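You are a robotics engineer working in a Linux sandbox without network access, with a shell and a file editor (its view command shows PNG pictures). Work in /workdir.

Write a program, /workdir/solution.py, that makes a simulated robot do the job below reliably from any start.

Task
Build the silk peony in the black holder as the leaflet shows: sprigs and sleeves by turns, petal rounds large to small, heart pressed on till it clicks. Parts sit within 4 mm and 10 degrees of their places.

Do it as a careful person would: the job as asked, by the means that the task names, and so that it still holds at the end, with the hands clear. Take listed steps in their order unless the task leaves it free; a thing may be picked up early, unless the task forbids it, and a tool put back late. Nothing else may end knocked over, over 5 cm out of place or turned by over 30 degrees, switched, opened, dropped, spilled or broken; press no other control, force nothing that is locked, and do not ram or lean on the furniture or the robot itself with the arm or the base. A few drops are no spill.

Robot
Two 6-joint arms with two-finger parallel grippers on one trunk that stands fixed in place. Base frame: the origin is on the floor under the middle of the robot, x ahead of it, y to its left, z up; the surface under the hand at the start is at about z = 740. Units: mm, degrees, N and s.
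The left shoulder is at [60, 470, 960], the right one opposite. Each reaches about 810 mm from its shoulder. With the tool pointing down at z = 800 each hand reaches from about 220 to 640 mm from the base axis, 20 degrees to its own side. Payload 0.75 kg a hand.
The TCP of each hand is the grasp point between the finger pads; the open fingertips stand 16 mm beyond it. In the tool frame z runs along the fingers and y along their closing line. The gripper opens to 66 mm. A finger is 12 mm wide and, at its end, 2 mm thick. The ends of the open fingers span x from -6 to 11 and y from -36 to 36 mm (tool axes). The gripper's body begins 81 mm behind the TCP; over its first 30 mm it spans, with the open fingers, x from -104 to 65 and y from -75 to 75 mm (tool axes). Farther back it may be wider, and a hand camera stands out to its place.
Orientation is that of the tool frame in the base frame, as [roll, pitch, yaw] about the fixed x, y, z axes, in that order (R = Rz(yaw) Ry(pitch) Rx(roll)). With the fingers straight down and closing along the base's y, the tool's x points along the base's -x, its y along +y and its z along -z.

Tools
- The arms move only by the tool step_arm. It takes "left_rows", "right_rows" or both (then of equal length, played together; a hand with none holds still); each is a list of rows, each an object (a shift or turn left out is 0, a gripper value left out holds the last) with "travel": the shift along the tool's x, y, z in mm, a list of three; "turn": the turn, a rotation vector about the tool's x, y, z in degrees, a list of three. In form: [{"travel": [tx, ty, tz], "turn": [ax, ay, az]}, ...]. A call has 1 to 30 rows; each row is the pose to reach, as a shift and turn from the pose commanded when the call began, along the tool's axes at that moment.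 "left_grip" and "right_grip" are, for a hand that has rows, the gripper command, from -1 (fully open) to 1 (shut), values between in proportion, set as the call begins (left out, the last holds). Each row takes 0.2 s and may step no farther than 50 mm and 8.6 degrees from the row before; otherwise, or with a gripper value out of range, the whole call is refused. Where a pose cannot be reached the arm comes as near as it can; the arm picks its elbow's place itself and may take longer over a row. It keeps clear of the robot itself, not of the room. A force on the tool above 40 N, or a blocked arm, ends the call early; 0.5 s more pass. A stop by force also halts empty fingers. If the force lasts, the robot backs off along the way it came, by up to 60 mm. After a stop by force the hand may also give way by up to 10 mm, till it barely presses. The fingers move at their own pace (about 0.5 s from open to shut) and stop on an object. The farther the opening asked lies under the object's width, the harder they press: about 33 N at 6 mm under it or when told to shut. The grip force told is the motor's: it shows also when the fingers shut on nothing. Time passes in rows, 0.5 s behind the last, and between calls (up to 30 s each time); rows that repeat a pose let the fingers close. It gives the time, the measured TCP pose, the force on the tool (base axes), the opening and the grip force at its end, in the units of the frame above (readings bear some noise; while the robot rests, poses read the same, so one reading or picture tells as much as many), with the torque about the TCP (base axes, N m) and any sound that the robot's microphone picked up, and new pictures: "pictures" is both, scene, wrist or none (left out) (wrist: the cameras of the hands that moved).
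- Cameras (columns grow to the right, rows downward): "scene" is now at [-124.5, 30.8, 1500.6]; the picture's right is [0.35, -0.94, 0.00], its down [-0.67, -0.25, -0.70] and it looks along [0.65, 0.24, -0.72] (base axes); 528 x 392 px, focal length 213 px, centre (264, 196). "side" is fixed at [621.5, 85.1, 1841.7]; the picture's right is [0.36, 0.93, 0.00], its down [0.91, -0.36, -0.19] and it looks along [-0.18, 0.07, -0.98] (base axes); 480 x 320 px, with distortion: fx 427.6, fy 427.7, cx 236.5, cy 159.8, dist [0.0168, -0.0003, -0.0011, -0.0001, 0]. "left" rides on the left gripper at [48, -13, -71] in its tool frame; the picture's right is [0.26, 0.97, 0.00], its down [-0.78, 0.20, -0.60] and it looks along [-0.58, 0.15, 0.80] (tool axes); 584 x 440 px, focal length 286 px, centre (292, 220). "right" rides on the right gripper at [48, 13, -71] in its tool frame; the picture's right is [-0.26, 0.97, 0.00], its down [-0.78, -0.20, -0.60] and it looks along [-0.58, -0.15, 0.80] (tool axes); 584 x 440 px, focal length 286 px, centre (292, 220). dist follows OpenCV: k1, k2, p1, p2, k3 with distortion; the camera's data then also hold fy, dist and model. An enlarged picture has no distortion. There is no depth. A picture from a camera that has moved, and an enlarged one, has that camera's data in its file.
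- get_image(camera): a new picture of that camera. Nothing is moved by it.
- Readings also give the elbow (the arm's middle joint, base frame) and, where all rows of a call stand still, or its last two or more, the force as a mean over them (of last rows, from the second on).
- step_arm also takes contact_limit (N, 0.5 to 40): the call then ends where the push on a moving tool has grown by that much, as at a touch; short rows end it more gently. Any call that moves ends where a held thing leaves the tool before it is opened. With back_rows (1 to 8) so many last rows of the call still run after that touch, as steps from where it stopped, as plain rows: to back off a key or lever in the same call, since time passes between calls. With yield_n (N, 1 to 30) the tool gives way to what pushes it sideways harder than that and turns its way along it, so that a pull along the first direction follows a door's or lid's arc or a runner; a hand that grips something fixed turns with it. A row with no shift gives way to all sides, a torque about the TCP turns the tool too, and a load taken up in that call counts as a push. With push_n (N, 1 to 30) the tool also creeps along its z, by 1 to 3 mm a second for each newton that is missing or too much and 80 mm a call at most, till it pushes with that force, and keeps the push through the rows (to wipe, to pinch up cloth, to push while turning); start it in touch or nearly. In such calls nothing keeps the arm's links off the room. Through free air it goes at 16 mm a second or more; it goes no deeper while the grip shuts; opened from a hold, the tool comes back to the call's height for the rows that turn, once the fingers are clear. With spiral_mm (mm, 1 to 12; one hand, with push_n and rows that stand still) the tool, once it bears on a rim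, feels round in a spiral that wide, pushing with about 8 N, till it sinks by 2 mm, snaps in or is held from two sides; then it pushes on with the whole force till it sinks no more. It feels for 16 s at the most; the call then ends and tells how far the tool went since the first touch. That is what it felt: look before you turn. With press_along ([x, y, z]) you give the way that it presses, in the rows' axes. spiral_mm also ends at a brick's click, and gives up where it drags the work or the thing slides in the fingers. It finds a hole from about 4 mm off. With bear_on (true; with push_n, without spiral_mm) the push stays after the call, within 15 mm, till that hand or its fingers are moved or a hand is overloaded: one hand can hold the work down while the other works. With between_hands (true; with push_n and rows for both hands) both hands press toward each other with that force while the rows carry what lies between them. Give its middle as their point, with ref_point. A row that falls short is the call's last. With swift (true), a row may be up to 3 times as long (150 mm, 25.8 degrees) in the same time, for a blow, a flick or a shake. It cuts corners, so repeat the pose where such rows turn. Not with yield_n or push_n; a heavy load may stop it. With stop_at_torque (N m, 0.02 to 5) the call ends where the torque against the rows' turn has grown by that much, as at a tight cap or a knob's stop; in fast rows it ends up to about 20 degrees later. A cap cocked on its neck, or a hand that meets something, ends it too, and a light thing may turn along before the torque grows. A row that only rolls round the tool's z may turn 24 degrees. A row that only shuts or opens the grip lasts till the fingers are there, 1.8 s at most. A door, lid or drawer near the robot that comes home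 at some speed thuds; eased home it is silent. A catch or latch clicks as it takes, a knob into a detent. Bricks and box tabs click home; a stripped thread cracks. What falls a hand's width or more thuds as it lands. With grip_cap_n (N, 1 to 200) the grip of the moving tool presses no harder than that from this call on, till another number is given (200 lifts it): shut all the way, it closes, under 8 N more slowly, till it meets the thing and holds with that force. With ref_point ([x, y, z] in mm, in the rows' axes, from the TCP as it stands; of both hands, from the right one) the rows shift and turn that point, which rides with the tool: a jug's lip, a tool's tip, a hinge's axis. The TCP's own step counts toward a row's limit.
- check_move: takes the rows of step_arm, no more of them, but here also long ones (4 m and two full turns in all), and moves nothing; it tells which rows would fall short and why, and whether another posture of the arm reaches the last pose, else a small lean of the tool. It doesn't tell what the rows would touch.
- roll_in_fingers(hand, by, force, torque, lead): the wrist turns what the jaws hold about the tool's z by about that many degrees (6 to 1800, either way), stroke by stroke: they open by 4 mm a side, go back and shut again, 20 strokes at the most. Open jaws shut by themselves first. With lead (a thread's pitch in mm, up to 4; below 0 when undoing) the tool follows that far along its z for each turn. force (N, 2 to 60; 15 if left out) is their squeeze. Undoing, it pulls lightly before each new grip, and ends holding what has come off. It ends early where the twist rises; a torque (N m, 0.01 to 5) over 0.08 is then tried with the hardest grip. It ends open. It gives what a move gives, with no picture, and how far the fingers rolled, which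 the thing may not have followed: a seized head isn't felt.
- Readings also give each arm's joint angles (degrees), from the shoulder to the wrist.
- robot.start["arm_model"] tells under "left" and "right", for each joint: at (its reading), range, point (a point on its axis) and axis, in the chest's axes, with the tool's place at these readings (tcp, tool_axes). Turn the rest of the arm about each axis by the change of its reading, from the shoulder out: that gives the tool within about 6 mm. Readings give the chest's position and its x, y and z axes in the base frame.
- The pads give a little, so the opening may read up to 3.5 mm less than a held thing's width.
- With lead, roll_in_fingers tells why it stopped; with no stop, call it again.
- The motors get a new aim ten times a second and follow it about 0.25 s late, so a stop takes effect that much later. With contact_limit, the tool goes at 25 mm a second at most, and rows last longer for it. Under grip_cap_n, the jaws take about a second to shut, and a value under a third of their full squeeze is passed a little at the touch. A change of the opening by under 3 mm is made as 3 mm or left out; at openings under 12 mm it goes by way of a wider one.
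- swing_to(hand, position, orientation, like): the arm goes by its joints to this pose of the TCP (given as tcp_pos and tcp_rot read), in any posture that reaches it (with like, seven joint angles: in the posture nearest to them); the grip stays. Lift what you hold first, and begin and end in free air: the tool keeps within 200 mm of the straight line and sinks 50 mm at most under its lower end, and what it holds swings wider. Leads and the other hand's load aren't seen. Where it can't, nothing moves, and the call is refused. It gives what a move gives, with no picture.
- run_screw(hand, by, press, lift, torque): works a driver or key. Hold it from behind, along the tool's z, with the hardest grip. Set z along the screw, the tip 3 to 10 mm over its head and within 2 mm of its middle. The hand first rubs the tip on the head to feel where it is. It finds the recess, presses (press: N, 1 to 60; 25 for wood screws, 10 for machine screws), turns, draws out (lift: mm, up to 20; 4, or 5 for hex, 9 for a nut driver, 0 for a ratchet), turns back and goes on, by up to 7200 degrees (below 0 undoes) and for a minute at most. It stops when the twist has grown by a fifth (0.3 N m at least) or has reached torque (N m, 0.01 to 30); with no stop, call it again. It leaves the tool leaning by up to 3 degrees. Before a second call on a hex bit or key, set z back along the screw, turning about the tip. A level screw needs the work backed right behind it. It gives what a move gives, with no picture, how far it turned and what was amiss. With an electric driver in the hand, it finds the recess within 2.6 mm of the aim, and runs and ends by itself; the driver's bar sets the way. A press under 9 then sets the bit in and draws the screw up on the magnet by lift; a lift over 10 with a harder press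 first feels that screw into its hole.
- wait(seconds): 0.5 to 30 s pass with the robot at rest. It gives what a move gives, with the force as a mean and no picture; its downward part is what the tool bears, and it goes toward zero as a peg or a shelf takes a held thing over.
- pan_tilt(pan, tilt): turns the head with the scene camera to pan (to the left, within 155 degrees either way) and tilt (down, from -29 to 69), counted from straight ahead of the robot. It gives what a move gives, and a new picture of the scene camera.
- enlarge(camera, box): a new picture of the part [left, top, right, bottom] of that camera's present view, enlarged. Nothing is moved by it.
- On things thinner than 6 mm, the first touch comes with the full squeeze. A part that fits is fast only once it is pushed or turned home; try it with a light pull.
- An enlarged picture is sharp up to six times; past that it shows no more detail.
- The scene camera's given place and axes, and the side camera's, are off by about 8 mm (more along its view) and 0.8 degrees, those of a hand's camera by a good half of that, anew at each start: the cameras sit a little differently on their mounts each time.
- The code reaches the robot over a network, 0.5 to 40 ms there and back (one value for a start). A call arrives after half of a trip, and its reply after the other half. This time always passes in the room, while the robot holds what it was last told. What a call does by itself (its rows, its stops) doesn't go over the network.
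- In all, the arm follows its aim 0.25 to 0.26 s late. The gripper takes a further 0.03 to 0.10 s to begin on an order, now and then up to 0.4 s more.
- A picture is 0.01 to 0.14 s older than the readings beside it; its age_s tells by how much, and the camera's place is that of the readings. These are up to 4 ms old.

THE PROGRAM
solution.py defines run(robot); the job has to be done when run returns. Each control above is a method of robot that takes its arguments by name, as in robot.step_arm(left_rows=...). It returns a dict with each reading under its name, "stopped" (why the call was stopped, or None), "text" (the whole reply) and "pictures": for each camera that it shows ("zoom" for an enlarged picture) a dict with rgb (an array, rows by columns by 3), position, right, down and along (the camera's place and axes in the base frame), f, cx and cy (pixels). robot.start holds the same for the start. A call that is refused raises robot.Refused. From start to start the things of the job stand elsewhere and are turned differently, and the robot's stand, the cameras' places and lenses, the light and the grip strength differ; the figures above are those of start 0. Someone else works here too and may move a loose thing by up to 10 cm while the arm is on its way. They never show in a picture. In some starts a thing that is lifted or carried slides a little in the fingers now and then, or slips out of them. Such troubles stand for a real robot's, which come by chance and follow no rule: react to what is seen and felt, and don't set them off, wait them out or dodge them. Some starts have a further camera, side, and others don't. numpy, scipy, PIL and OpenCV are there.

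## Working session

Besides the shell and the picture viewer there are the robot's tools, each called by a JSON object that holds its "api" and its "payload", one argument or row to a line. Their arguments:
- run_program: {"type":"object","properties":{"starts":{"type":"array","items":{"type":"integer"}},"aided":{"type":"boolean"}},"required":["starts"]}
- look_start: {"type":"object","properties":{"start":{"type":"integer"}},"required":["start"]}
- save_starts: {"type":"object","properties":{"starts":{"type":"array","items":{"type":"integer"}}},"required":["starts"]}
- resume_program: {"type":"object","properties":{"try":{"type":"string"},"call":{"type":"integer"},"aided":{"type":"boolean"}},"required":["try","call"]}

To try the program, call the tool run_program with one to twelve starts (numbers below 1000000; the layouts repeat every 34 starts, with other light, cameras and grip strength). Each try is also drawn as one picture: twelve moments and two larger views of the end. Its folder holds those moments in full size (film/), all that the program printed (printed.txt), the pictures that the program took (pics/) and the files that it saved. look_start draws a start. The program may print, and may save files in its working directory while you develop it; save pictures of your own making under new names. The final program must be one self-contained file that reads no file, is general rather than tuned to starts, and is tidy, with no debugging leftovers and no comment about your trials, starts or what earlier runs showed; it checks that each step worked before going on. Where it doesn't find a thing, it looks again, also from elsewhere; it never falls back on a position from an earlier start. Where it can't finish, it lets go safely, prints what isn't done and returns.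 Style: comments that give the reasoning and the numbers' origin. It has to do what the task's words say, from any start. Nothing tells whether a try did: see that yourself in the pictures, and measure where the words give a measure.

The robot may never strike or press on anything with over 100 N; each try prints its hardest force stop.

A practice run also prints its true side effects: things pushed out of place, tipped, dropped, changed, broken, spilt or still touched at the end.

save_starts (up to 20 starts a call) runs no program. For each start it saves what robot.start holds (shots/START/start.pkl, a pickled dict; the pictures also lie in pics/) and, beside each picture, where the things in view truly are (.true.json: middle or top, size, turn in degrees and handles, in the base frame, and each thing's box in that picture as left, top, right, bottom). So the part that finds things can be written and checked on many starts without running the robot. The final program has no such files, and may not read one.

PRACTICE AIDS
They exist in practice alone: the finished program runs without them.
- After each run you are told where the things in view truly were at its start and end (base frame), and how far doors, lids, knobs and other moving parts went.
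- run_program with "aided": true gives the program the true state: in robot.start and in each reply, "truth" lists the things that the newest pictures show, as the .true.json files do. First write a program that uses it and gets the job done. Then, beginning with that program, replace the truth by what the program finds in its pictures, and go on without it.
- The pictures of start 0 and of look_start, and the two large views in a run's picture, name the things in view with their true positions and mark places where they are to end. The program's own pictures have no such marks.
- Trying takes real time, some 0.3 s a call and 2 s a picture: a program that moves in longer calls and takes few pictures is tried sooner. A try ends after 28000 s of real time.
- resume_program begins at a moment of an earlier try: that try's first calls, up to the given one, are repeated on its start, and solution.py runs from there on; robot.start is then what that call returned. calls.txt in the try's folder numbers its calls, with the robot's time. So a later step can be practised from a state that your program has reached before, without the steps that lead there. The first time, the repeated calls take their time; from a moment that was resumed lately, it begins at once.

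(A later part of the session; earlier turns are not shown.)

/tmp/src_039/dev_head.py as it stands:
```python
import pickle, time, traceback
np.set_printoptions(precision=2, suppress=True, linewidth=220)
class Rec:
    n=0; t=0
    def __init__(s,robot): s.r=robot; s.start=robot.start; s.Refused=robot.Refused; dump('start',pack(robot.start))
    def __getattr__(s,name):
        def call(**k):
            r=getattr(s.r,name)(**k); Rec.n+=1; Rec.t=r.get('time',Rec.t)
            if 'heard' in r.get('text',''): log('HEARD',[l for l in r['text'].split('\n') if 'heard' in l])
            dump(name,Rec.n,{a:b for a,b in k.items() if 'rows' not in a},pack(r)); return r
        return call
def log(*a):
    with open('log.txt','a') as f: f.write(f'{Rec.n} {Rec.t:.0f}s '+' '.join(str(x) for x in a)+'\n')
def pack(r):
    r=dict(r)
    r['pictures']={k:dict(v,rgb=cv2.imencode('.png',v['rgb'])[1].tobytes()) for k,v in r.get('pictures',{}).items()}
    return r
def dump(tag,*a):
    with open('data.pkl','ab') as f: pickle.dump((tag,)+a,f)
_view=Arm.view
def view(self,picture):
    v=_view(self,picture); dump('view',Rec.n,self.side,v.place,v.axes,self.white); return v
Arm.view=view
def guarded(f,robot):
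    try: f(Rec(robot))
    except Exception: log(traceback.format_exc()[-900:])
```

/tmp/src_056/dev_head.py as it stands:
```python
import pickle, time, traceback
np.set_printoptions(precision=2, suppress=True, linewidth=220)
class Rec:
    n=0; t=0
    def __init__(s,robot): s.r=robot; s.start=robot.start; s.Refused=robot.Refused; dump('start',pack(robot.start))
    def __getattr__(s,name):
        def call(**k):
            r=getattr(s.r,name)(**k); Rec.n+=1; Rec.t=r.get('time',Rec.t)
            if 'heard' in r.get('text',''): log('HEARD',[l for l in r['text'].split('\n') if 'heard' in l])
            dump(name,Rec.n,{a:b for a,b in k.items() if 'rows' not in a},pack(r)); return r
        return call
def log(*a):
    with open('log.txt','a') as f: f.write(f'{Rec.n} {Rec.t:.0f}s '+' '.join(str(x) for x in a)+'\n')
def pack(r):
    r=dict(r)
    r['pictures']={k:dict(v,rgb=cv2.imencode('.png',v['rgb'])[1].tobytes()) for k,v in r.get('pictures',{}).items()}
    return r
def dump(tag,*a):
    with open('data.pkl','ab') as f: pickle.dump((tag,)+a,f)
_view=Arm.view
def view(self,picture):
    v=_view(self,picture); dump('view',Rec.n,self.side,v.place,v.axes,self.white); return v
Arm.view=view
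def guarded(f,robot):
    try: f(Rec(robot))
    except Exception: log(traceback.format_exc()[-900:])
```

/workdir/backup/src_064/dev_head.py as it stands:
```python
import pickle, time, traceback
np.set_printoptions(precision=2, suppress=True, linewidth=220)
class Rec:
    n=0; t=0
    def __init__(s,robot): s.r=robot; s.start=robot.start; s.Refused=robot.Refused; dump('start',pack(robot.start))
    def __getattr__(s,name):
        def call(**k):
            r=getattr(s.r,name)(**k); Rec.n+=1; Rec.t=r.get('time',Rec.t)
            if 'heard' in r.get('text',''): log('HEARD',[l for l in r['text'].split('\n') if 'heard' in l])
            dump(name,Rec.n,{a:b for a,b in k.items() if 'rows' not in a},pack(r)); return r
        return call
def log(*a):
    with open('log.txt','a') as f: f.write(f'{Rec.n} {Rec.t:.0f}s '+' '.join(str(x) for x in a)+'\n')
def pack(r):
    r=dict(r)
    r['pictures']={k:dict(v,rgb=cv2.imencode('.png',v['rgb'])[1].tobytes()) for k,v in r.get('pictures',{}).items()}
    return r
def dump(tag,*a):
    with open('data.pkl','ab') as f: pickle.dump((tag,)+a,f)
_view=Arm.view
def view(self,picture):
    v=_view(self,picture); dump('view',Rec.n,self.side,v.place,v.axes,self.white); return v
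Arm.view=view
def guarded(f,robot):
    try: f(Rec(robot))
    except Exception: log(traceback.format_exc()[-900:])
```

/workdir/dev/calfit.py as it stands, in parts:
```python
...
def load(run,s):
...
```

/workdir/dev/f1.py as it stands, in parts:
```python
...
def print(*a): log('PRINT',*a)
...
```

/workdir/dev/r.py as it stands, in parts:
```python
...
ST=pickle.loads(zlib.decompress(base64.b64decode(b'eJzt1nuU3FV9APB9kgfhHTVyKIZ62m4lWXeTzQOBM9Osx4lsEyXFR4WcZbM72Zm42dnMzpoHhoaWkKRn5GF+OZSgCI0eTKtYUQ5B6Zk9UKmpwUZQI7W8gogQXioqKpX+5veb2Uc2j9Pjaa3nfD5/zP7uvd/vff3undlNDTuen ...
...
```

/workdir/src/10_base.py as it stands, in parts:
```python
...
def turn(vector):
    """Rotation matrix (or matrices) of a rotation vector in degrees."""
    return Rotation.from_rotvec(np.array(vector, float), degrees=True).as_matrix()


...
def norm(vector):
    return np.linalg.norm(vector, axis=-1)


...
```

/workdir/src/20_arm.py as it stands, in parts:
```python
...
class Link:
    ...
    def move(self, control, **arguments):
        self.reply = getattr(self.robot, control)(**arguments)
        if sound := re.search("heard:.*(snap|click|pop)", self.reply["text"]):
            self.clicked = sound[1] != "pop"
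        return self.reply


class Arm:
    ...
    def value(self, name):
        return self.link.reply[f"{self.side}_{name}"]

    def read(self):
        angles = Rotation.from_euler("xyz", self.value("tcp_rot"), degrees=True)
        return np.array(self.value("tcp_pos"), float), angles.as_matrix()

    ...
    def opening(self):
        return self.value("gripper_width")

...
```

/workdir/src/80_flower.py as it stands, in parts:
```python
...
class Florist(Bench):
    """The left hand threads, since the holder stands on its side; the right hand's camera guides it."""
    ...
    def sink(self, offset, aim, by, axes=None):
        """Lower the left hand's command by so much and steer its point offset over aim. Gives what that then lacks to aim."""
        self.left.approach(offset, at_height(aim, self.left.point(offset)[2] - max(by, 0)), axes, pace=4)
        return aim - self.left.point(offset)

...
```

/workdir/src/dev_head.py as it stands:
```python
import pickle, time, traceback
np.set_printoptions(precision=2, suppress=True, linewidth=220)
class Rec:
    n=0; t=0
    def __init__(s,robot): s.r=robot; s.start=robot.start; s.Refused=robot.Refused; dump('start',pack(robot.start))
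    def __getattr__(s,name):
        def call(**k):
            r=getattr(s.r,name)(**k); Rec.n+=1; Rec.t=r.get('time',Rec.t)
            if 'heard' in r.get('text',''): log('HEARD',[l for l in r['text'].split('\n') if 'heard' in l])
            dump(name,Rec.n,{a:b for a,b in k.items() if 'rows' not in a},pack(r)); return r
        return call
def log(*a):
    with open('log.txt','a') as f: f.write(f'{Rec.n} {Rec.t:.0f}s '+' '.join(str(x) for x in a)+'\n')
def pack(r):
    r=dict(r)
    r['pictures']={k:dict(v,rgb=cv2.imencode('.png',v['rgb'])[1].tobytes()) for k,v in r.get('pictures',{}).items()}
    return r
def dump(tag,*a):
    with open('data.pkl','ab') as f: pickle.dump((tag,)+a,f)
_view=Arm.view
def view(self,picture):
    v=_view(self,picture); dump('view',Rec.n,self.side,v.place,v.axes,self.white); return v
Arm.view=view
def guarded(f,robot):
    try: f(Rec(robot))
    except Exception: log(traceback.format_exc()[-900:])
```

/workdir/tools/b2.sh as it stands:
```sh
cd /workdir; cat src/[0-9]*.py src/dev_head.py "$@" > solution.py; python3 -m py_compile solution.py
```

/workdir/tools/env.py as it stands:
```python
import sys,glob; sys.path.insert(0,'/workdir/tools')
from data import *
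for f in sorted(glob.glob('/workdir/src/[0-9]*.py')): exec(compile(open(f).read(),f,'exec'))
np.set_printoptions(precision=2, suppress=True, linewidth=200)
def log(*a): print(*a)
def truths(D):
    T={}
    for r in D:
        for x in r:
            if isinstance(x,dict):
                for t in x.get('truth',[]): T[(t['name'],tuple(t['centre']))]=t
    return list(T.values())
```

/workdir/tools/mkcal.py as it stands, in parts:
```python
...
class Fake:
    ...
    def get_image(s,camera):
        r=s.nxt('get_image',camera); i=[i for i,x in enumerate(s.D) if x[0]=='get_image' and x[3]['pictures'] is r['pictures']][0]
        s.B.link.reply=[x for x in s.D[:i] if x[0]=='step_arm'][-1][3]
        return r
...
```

{"api": "resume_program", "payload": {
  "try": "064_start259",
  "call": 1070,
  "aided": true
}}

```text
start 259: the program ran to its end; ended at 2548 s after 655 calls; force stops 1, the hardest at 40 N; side effects: none; picture: runs/071_start259/film.png
truly, at the start (base frame, mm): stem holder middle [490.0, 196.0, 760.0], turned -102.0 degrees; flower stem middle [342.0, 254.0, 757.0], turned 176.0 degrees; leaf sprig middle [432.0, -104.0, 746.0], turned -86.0 degrees; stem sleeve middle [398.0, 112.0, 751.0], turned -144.0 degrees; leaf sprig middle [495.0, -130.0, 746.0], turned -91.0 degrees; stem sleeve middle [402.0, -53.0, 745.0], turned -105.0 degrees; leaf sprig middle [598.0, -111.0, 746.0], turned 124.0 degrees; stem sleeve middle [441.0, -275.0, 751.0], turned -160.0 degrees; calyx middle [548.0, -301.0, 746.0], turned -45.0 degrees; petal round middle [620.0, 468.0, 747.0], turned -94.0 degrees; petal round middle [463.0, 345.0, 751.0], turned -65.0 degrees; petal round middle [412.0, 492.0, 754.0], turned 174.0 degrees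; petal round middle [607.0, 332.0, 754.0], turned 148.0 degrees; petal round middle [624.0, 9.0, 753.0], turned -2.0 degrees; petal round middle [436.0, 24.0, 752.0], turned -91.0 degrees; petal round middle [529.0, 64.0, 750.0], turned 150.0 degrees
truly, at the end (base frame, mm): stem holder middle [490.0, 196.0, 760.0], turned -102.0 degrees; leaf sprig middle [489.0, 198.0, 818.0], turned -75.0 degrees; stem sleeve middle [488.0, 198.0, 832.0], turned -132.0 degrees; leaf sprig middle [488.0, 198.0, 849.0], turned -1.0 degrees; stem sleeve middle [489.0, 199.0, 863.0], turned 93.0 degrees; leaf sprig middle [488.0, 199.0, 879.0], turned -130.0 degrees; stem sleeve middle [488.0, 199.0, 893.0], turned -127.0 degrees; petal round middle [487.0, 200.0, 923.0], turned -129.0 degrees; petal round middle [487.0, 200.0, 935.0], turned -82.0 degrees; petal round middle [487.0, 200.0, 945.0], turned 168.0 degrees; petal round middle [487.0, 201.0, 953.0], turned 142.0 degrees; petal round middle [487.0, 201.0, 959.0], turned -29.0 degrees; petal round middle [487.0, 201.0, 965.0], turned -74.0 degrees; petal round middle [487.0, 201.0, 971.0], turned 149.0 degrees; stamen ring middle [487.0, 201.0, 976.0], turned 121.0 degrees; flower heart middle [487.0, 201.0, 986.0], turned 118.0 degrees
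```

```bash
cd /workdir; R=$(ls runs | tail -1); echo $R; awk '/seated/{on=1} on' runs/$R/log.txt | grep -v '^ ' | cut -c1-130 | head -60
```

```text
071_start259
79 1630s seated [('stem', [490.0, 197.0, 868.0], 0), ('heart', [490.0, 198.0, 988.0], 1)]
87 1636s narrow [('stem', [490.0, 196.0, 868.0], 0), ('heart', [490.0, 197.0, 988.0], 0)]
88 1636s press [-1.63  1.77 -7.23] [7.8, -4.3, 5.0] 10 12.6 0.0
89 1637s press [-0.38  0.65 -3.42] [8.8, -5.3, 4.1] 12 12.6 0.0
90 1638s press [-0.17  0.53 -0.73] [10.0, -7.0, 5.1] 12 12.6 0.3
91 1638s press [-0.    1.21 -0.14] [11.4, -9.2, 9.8] 10 13.0 0.5
93 1638s touch [('stem', [490.0, 196.0, 868.0], 0), ('heart', [490.0, 196.0, 988.0], 0)]
96 1640s shut [('stem', [487.0, 197.0, 868.0], 1), ('heart', [485.0, 198.0, 988.0], 5)]
97 1641s press [ 1.12 -2.2  -1.63] [-7.0, 5.1, -0.7] 6 0.0 24.5
98 1642s press [ 1.29 -1.79 -1.83] [-9.0, 6.2, 0.6] 3 0.0 23.8
99 1642s press [ 0.46 -0.07 -1.71] [-10.4, 6.8, 1.9] 1 0.0 24.1
101 1642s p [('stem', [488.0, 198.0, 868.0], 2), ('heart', [485.0, 199.0, 988.0], 5)]
102 1643s press [-1.68  1.36 -1.4 ] [-10.4, 7.5, 1.8] -1 0.0 24.0
103 1644s press [-0.41  1.15 -1.34] [-10.7, 6.5, 3.7] -4 0.0 24.2
104 1645s press [-0.74  1.36 -1.34] [3.3, -3.0, 11.1] -6 0.0 24.2
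106 1645s p [('stem', [488.0, 197.0, 868.0], 1), ('heart', [486.0, 197.0, 988.0], 6)]
107 1645s press [-2.1   1.03 -0.22] [9.8, -6.4, 17.6] -8 0.0 25.0
108 1646s press [-1.98  0.57 -0.12] [7.6, -5.1, 16.6] -10 0.0 23.9
109 1647s press [-0.46 -1.35  0.3 ] [6.0, -3.4, 17.3] -12 0.0 24.1
111 1647s p [('stem', [487.0, 198.0, 868.0], 2), ('heart', [485.0, 200.0, 987.0], 7)]
112 1648s press [ 1.01 -0.76  0.07] [0.7, 0.0, 17.1] -15 0.0 24.1
113 1648s press [ 1.11 -0.66  0.07] [-2.3, 2.1, 16.9] -18 0.0 24.4
114 1649s press [ 1.3  -0.28  0.16] [-4.7, 2.5, 17.7] -20 0.0 24.5
116 1649s p [('stem', [487.0, 198.0, 868.0], 2), ('heart', [484.0, 199.0, 987.0], 7)]
117 1650s press [-0.73  1.18  0.26] [-9.8, 7.3, 14.3] -22 0.0 24.0
118 1651s press [-0.84  1.3   0.36] [-3.3, 2.3, 19.9] -25 0.0 24.3
119 1651s press [-1.28  1.08  0.07] [5.8, -4.3, 26.0] -28 0.0 24.3
121 1651s p [('stem', [488.0, 197.0, 868.0], 1), ('heart', [486.0, 198.0, 987.0], 8)]
122 1652s press [-2.47  1.53  0.51] [9.6, -4.8, 30.3] -30 0.0 24.3
123 1653s press [-0.43  0.12  0.48] [4.0, -2.6, 30.3] -32 0.0 23.8
124 1654s SHORT 1 []
124 1654s TROUBLE the left arm stopped short: stopped in row 1 (left hand): the force on the tool passed its limit at 40 N (the re
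127 1657s travel left [-12.12 -30.13 115.16  -1.36  85.17   0.38] 1
128 1660s travel right [-11.42 -30.4  114.79  -0.88  82.91  -4.31] 1
132 1667s confirm ('round', 42) 14.0
133 1667s confirm ('stamen', 0) 16.0
141 1667s survey [] 0
142 1671s travel left [  7.31   5.94 128.78  34.12  49.57  31.29] 1
144 1674s search []
144 1674s travel left [19.56 18.87 80.    3.04 82.67 77.21] 1
146 1678s search []
146 1678s travel left [ 45.31  46.7   33.69  16.86 108.35  70.18] 2
148 1683s search []
148 1683s travel left [ 59.02  19.26 108.84 -11.72  32.85  85.15] 1
150 1687s search [('42 mm petal round', [835.0, 46.0, 748.0]), ('sleeve', [859.0, 138.0, 762.0]), ('sleeve', [830.0, 149.0, 762.0]
150 1687s travel left [ 32.13 -28.51 138.41 -16.16  56.77 -56.84] 1
152 1693s search []
152 1693s travel left [ -5.26   9.8   97.92   8.74  72.63 -90.07] 1
154 1697s search []
154 1697s travel left [-12.12 -30.13 115.16  -1.36  85.17   0.38] 1
156 1703s travel right [ 37.48  34.99  61.13  18.53  76.23 -19.02] 1
158 1708s search []
158 1708s travel right [ 46.01  55.28  40.38   4.81  74.08 -41.82] 1
160 1712s search []
160 1712s travel right [ 60.83  59.59  35.34 -28.08  77.58 -60.55] 1
162 1716s search [('42 mm petal round', [778.0, 68.0, 748.0])]
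162 1716s travel right [ 52.19  29.33  68.7  -13.81  64.94 -67.04] 1
164 1720s search []
164 1720s travel right [60.41 18.66 88.08  9.72 53.01 25.72] 1
166 1725s search []
```

```bash
cd /workdir; cat > tools/seat.py <<'E'
exec(open('/workdir/tools/env.py').read())
import base64,pickle
S=[r for r in load(sys.argv[1]) if r[0]=='seat'][0]; print(S[1])
open('/workdir/dev/seat.py','w').write('SEAT=pickle.loads(base64.b64decode(%r))\n'%base64.b64encode(pickle.dumps(S[2:]))+'''
def seat(robot):
    robot.start=ST['start']; B=Florist(robot); B.link.move('wait',seconds=0.5)
    B.scene,B.white,B.tip,B.ring,B.done=ST['scene'],ST['swhite'],SEAT[5],ST['ring'],16
    for arm,e,c in zip(B.arms,ST['errors'],SEAT[0]): arm.errors=e; arm.white=ST['white'][arm.side]; arm.command=c
    arm=B.left
    def shot(tag):
        log(tag,[(t['name'][7:],t.get('centre'),t.get('tilt')) for t in robot.get_image(camera='scene').get('truth',[]) if t['name'] in('flower heart','flower stem')])
    def step(foot,aim,axes,by=2.5):
        lack=B.sink(foot,aim,by,axes); log('press',lack,arm.value('wrist_force'),round(arm.command[0][2]-arm.read()[0][2]),arm.opening(),arm.value('grip_force')); return lack
    return B,arm,shot,step,SEAT[1],SEAT[2],SEAT[3]
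def run(robot): guarded(main,robot)
''')
E
python3 tools/seat.py 071_start259; cat > dev/e20.py <<'E'
def main(robot):
    B,arm,shot,step,aim,axes,foot=seat(robot)
    while arm.value('wrist_force')[2]<15: step(foot,aim,axes)
    shot('loaded')
    for k,a in enumerate((2,4,6,7,7,5,3,1,0,0,-2,-4,-6,-7,-7,-4,-2,0,0)):
        if B.link.clicked: break
        step(foot,aim,turn(a*axes[:,0]*[1,1,0]/norm(axes[:2,0]))@axes,0.7); shot(f'r{a}')
E
sh tools/b2.sh dev/r.py dev/seat.py dev/e20.py
```

```text
79
```

{"api": "resume_program", "payload": {
  "try": "071_start259",
  "call": 79,
  "aided": true
}}

```text
start 259: the program ran to its end; ended at 169 s after 48 calls; force stops 0; side effects: peony holder is still touched; picture: runs/072_start259/film.png
truly, at the start (base frame, mm): stem holder middle [490.0, 196.0, 760.0], turned -102.0 degrees; flower stem middle [342.0, 254.0, 757.0], turned 176.0 degrees; leaf sprig middle [432.0, -104.0, 746.0], turned -86.0 degrees; stem sleeve middle [398.0, 112.0, 751.0], turned -144.0 degrees; leaf sprig middle [495.0, -130.0, 746.0], turned -91.0 degrees; stem sleeve middle [402.0, -53.0, 745.0], turned -105.0 degrees; leaf sprig middle [598.0, -111.0, 746.0], turned 124.0 degrees; stem sleeve middle [441.0, -275.0, 751.0], turned -160.0 degrees; calyx middle [548.0, -301.0, 746.0], turned -45.0 degrees; petal round middle [620.0, 468.0, 747.0], turned -94.0 degrees; petal round middle [463.0, 345.0, 751.0], turned -65.0 degrees; petal round middle [412.0, 492.0, 754.0], turned 174.0 degrees; petal round middle [607.0, 332.0, 754.0], turned 148.0 degrees; petal round middle [624.0, 9.0, 753.0], turned -2.0 degrees; petal round middle [436.0, 24.0, 752.0], turned -91.0 degrees; petal round middle [529.0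, 64.0, 750.0], turned 150.0 degrees
truly, at the end (base frame, mm): stem holder middle [448.0, 230.0, 762.0], turned -98.0 degrees; flower stem middle [342.0, 254.0, 757.0], turned 176.0 degrees; leaf sprig middle [432.0, -104.0, 746.0], turned -86.0 degrees; stem sleeve middle [398.0, 112.0, 751.0], turned -144.0 degrees; leaf sprig middle [495.0, -130.0, 746.0], turned -91.0 degrees; leaf sprig middle [598.0, -111.0, 746.0], turned 124.0 degrees; stem sleeve middle [441.0, -275.0, 751.0], turned -160.0 degrees; calyx middle [548.0, -301.0, 746.0], turned -45.0 degrees; petal round middle [620.0, 468.0, 747.0], turned -94.0 degrees; petal round middle [463.0, 345.0, 751.0], turned -65.0 degrees; petal round middle [412.0, 492.0, 754.0], turned 174.0 degrees; petal round middle [607.0, 332.0, 754.0], turned 148.0 degrees; petal round middle [624.0, 9.0, 753.0], turned -2.0 degrees; petal round middle [436.0, 24.0, 752.0], turned -91.0 degrees; petal round middle [529.0, 64.0, 750.0], turned 150.0 degrees; stamen ring middle [599.0, 85.0, 748.0], turned 96.0 degrees
```

```bash
cd /workdir; R=$(ls runs | tail -1); echo $R; cat runs/$R/log.txt | grep -v '^ ' | cut -c1-130 | head -60
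```

```text
072_start259
3 147s press [-20.4    9.27 252.8 ] [17.7, -14.9, 4.1] 248 30.6 1.7
4 149s press [ -7.4   -2.43 253.48] [14.4, -10.4, 6.5] 246 30.2 1.0
5 150s press [ -4.85  -3.52 253.78] [16.1, -7.4, 7.5] 244 30.2 1.4
6 150s press [ -2.74  -3.88 253.97] [15.6, -5.3, 9.0] 242 31.0 2.2
7 152s press [ -2.42  -3.58 254.08] [14.6, -0.6, 10.6] 239 31.0 2.7
8 152s press [ -1.56  -2.93 254.17] [6.1, 7.2, 13.5] 237 31.3 4.3
9 153s press [ -1.65  -2.33 254.27] [12.8, 2.1, 19.3] 235 31.3 4.4
10 153s loaded [('stem', [342.0, 254.0, 757.0], 90)]
11 154s press [ -0.35   0.84 253.9 ] [5.8, 8.5, 22.6] 234 31.7 5.1
12 154s r2 [('stem', [342.0, 254.0, 757.0], 90)]
13 155s press [  0.76   3.15 253.07] [3.5, 8.6, 17.6] 232 31.3 4.1
14 155s r4 [('stem', [342.0, 254.0, 757.0], 90)]
15 156s press [  1.03   3.95 252.58] [0.9, 4.9, 18.6] 231 31.0 2.7
16 156s r6 [('stem', [342.0, 254.0, 757.0], 90)]
17 157s press [  0.76   4.21 252.54] [4.5, 0.7, 19.1] 231 30.2 1.3
18 157s r7 [('stem', [342.0, 254.0, 757.0], 90)]
19 158s press [  0.65   3.9  252.74] [8.8, -4.3, 19.9] 230 29.5 0.1
20 158s r7 [('stem', [342.0, 254.0, 757.0], 90)]
21 159s press [  0.02   3.52 253.61] [14.8, -8.8, 23.2] 230 29.5 0.0
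22 159s r5 [('stem', [342.0, 254.0, 757.0], 90)]
23 160s press [ -0.31   2.85 254.39] [16.8, -12.4, 21.1] 230 29.5 0.0
24 160s r3 [('stem', [342.0, 254.0, 757.0], 90)]
25 160s press [ -0.55   2.39 254.76] [17.3, -13.2, 17.8] 230 29.5 0.2
26 160s r1 [('stem', [342.0, 254.0, 757.0], 90)]
27 161s press [ -0.7    0.72 254.87] [13.7, -10.7, 16.7] 229 29.5 0.1
28 161s r0 [('stem', [342.0, 254.0, 757.0], 90)]
29 162s press [ -0.7    0.62 254.87] [16.2, -13.0, 19.1] 228 29.5 0.0
30 162s r0 [('stem', [342.0, 254.0, 757.0], 90)]
31 163s press [ -0.71  -0.24 254.59] [10.0, -7.4, 20.3] 227 30.2 1.0
32 163s r-2 [('stem', [342.0, 254.0, 757.0], 90)]
33 164s press [ -1.09  -0.32 253.92] [9.9, -6.1, 20.5] 226 29.9 0.1
34 164s r-4 [('stem', [342.0, 254.0, 757.0], 90)]
35 164s press [ -0.13  -1.16 253.2 ] [4.2, -2.6, 22.6] 224 29.5 0.1
36 164s r-6 [('stem', [342.0, 254.0, 757.0], 90)]
37 165s press [  0.32  -1.47 253.  ] [3.9, -0.2, 22.3] 223 29.5 0.0
38 165s r-7 [('stem', [342.0, 254.0, 757.0], 90)]
39 166s press [  0.35  -1.53 253.1 ] [0.1, 1.9, 24.6] 222 29.5 0.1
40 166s r-7 [('stem', [342.0, 254.0, 757.0], 90)]
41 167s press [  0.53  -1.04 254.  ] [4.6, -2.3, 31.0] 223 29.5 0.1
42 167s r-4 [('stem', [342.0, 254.0, 757.0], 90)]
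43 167s press [  0.53  -0.32 254.49] [3.5, -1.8, 30.6] 223 29.5 0.2
44 167s r-2 [('stem', [342.0, 254.0, 757.0], 90)]
45 168s press [  0.4    0.5  254.83] [3.0, -2.9, 31.4] 223 29.9 0.1
46 168s r0 [('stem', [342.0, 254.0, 757.0], 90)]
47 169s press [ -0.07   0.41 255.22] [1.8, -1.2, 33.4] 222 29.9 0.2
48 169s r0 [('stem', [342.0, 254.0, 757.0], 90)]
```

```bash
cd /workdir; sed -n '1147,1151p' runs/071_start259/calls.txt; tail -12 solution.py | cut -c1-140
```

```text
1147 1630.0 s step_arm
1148 1630.1 s enlarge
1149 1630.1 s get_image
1150 1631.7 s step_arm
1151 1632.4 s step_arm
        log(tag,[(t['name'][7:],t.get('centre'),t.get('tilt')) for t in robot.get_image(camera='scene').get('truth',[]) if t['name'] in('flo
    def step(foot,aim,axes,by=2.5):
        lack=B.sink(foot,aim,by,axes); log('press',lack,arm.value('wrist_force'),round(arm.command[0][2]-arm.read()[0][2]),arm.opening(),arm
    return B,arm,shot,step,SEAT[1],SEAT[2],SEAT[3]
def run(robot): guarded(main,robot)
def main(robot):
    B,arm,shot,step,aim,axes,foot=seat(robot)
    while arm.value('wrist_force')[2]<15: step(foot,aim,axes)
    shot('loaded')
    for k,a in enumerate((2,4,6,7,7,5,3,1,0,0,-2,-4,-6,-7,-7,-4,-2,0,0)):
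        if B.link.clicked: break
        step(foot,aim,turn(a*axes[:,0]*[1,1,0]/norm(axes[:2,0]))@axes,0.7); shot(f'r{a}')
```

{"api": "resume_program", "payload": {
  "try": "071_start259",
  "call": 1149,
  "aided": true
}}

```text
start 259: the program ran to its end; ended at 1651 s after 47 calls; force stops 0; side effects: peony stamens is still touched; peony heart is still touched; picture: runs/073_start259/film.png
truly, at the start (base frame, mm): stem holder middle [490.0, 196.0, 760.0], turned -102.0 degrees; flower stem middle [342.0, 254.0, 757.0], turned 176.0 degrees; leaf sprig middle [432.0, -104.0, 746.0], turned -86.0 degrees; stem sleeve middle [398.0, 112.0, 751.0], turned -144.0 degrees; leaf sprig middle [495.0, -130.0, 746.0], turned -91.0 degrees; stem sleeve middle [402.0, -53.0, 745.0], turned -105.0 degrees; leaf sprig middle [598.0, -111.0, 746.0], turned 124.0 degrees; stem sleeve middle [441.0, -275.0, 751.0], turned -160.0 degrees; calyx middle [548.0, -301.0, 746.0], turned -45.0 degrees; petal round middle [620.0, 468.0, 747.0], turned -94.0 degrees; petal round middle [463.0, 345.0, 751.0], turned -65.0 degrees; petal round middle [412.0, 492.0, 754.0], turned 174.0 degrees; petal round middle [607.0, 332.0, 754.0], turned 148.0 degrees; petal round middle [624.0, 9.0, 753.0], turned -2.0 degrees; petal round middle [436.0, 24.0, 752.0], turned -91.0 degrees; petal round middle [529.0, 64.0, 750.0], turned 150.0 degrees
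truly, at the end (base frame, mm): stem holder middle [490.0, 196.0, 760.0], turned -102.0 degrees; leaf sprig middle [490.0, 197.0, 818.0], turned -73.0 degrees; leaf sprig middle [490.0, 196.0, 848.0], turned 2.0 degrees; leaf sprig middle [491.0, 196.0, 879.0], turned -127.0 degrees; petal round middle [490.0, 197.0, 923.0], turned -126.0 degrees; petal round middle [491.0, 197.0, 935.0], turned -80.0 degrees; petal round middle [490.0, 197.0, 945.0], turned 171.0 degrees; petal round middle [490.0, 197.0, 953.0], turned 145.0 degrees; petal round middle [490.0, 197.0, 959.0], turned -26.0 degrees; petal round middle [490.0, 197.0, 965.0], turned -71.0 degrees; petal round middle [490.0, 197.0, 971.0], turned 152.0 degrees; stamen ring middle [490.0, 198.0, 976.0], turned 124.0 degrees; flower heart middle [490.0, 197.0, 985.0], turned 118.0 degrees; stem rest middle [346.0, 282.0, 750.0], turned 175.0 degrees; leaflet middle [825.0, 211.0, 873.0], turned -97.0 degrees; small parts board middle [364.0, -75.0, 747.0], turned -90.0 degrees
```

```bash
cd /workdir; R=$(ls runs | tail -1); echo $R; cat runs/$R/log.txt | grep -v '^ ' | cut -c1-130 | head -50
```

```text
073_start259
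2 1632s press [ 0.14 -0.66  7.41] [-11.5, 7.3, 0.2] 3 14.8 30.5
3 1633s press [-0.74 -0.02  7.11] [-5.9, 3.2, 5.2] 1 14.8 31.6
4 1633s press [-2.45  1.18  7.41] [4.6, -1.7, 10.3] -2 14.8 30.7
5 1634s press [-2.22  1.22  7.72] [7.6, -3.6, 12.6] -4 14.8 31.6
6 1635s press [-1.14  0.18  7.63] [4.0, -2.0, 13.8] -6 14.8 31.0
7 1636s press [0.25 0.38 7.6 ] [5.8, -3.7, 14.6] -9 14.8 31.2
8 1636s press [0.38 0.41 7.6 ] [3.6, -2.9, 16.5] -11 14.8 31.1
9 1636s loaded [('heart', [490.0, 196.0, 987.0], 0)]
10 1637s press [ 0.42 -0.13  7.44] [0.9, -0.5, 14.6] -12 14.8 30.7
11 1637s r2 [('heart', [490.0, 197.0, 987.0], 1)]
12 1638s press [ 0.8  -0.27  7.53] [-4.5, 3.1, 11.3] -12 14.8 31.5
13 1638s r4 [('heart', [490.0, 197.0, 987.0], 4)]
14 1639s press [ 1.02 -0.14  7.68] [-9.3, 5.3, 10.5] -13 14.8 30.9
15 1639s r6 [('heart', [490.0, 197.0, 987.0], 6)]
16 1639s press [ 0.19 -0.21  7.77] [-4.3, 2.0, 13.3] -13 14.8 31.0
17 1639s r7 [('heart', [491.0, 198.0, 987.0], 7)]
18 1640s press [-0.35  0.11  7.87] [-3.5, 3.2, 15.4] -14 14.8 31.0
19 1640s r7 [('heart', [491.0, 197.0, 987.0], 7)]
20 1641s press [-0.78 -0.52  7.83] [-2.0, 2.4, 16.7] -15 14.8 31.2
21 1641s r5 [('heart', [492.0, 198.0, 987.0], 5)]
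22 1642s press [-0.98  0.2   8.46] [2.0, 0.5, 18.0] -15 14.8 31.4
23 1642s r3 [('heart', [492.0, 196.0, 987.0], 4)]
24 1642s press [-1.75  1.02  8.42] [10.2, -5.4, 22.3] -16 14.8 30.9
25 1642s r1 [('heart', [492.0, 195.0, 987.0], 2)]
26 1643s press [-0.15 -0.82  8.32] [10.0, -5.6, 23.4] -17 14.8 31.3
27 1643s r0 [('heart', [491.0, 197.0, 987.0], 1)]
28 1644s press [ 0.98 -1.18  8.65] [-4.3, 3.8, 15.9] -17 14.8 30.7
29 1644s r0 [('heart', [489.0, 198.0, 987.0], 0)]
30 1645s press [1.94 0.41 8.48] [-5.5, 4.3, 15.4] -18 14.8 31.2
31 1645s r-2 [('heart', [488.0, 196.0, 987.0], 1)]
32 1646s press [-0.57 -0.42  8.87] [-10.1, 6.7, 11.9] -19 14.8 30.6
33 1646s r-4 [('heart', [491.0, 196.0, 987.0], 3)]
34 1646s press [-0.11  0.22  9.05] [-5.9, 4.6, 14.6] -20 14.8 31.0
35 1646s r-6 [('heart', [490.0, 195.0, 987.0], 6)]
36 1647s press [-0.84 -0.27  9.08] [2.0, -1.5, 19.8] -20 14.8 30.8
37 1647s r-7 [('heart', [491.0, 196.0, 987.0], 6)]
38 1648s press [-0.83  0.57  8.99] [-1.2, 0.9, 18.4] -21 14.8 30.9
39 1648s r-7 [('heart', [491.0, 195.0, 987.0], 7)]
40 1649s press [ 1.32  1.99 11.3 ] [-2.3, -0.2, 21.0] -19 14.8 30.6
41 1649s r-4 [('heart', [489.0, 194.0, 985.0], 6)]
42 1650s press [-1.33  0.5  11.55] [3.8, -3.3, 22.2] -20 14.8 30.7
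43 1650s r-2 [('heart', [492.0, 196.0, 985.0], 4)]
44 1650s press [-1.43  1.02 11.51] [9.2, -7.1, 25.6] -20 14.8 30.4
45 1650s r0 [('heart', [492.0, 196.0, 985.0], 3)]
46 1651s press [ 0.81 -0.63 11.49] [10.0, -7.3, 26.0] -21 14.8 31.0
47 1651s r0 [('heart', [490.0, 197.0, 985.0], 3)]
```

```bash
cd /workdir; ls; wc -l src/*.py; cat tools/b2.sh; cat dev/f1.py | head -30
```

```text
__pycache__
backup
cal
dev
pics
runs
shots
solution.py
src
start0
states
tools
view
   113 src/10_base.py
   209 src/20_arm.py
   269 src/30_survey.py
   120 src/35_close.py
    80 src/40_calibrate.py
   176 src/50_room.py
   371 src/70_job.py
   399 src/80_flower.py
    26 src/dev_head.py
  1763 total
cd /workdir; cat src/[0-9]*.py src/dev_head.py "$@" > solution.py; python3 -m py_compile solution.py
main=run
def print(*a): log('PRINT',*a)
def run(robot): guarded(main,robot)
```

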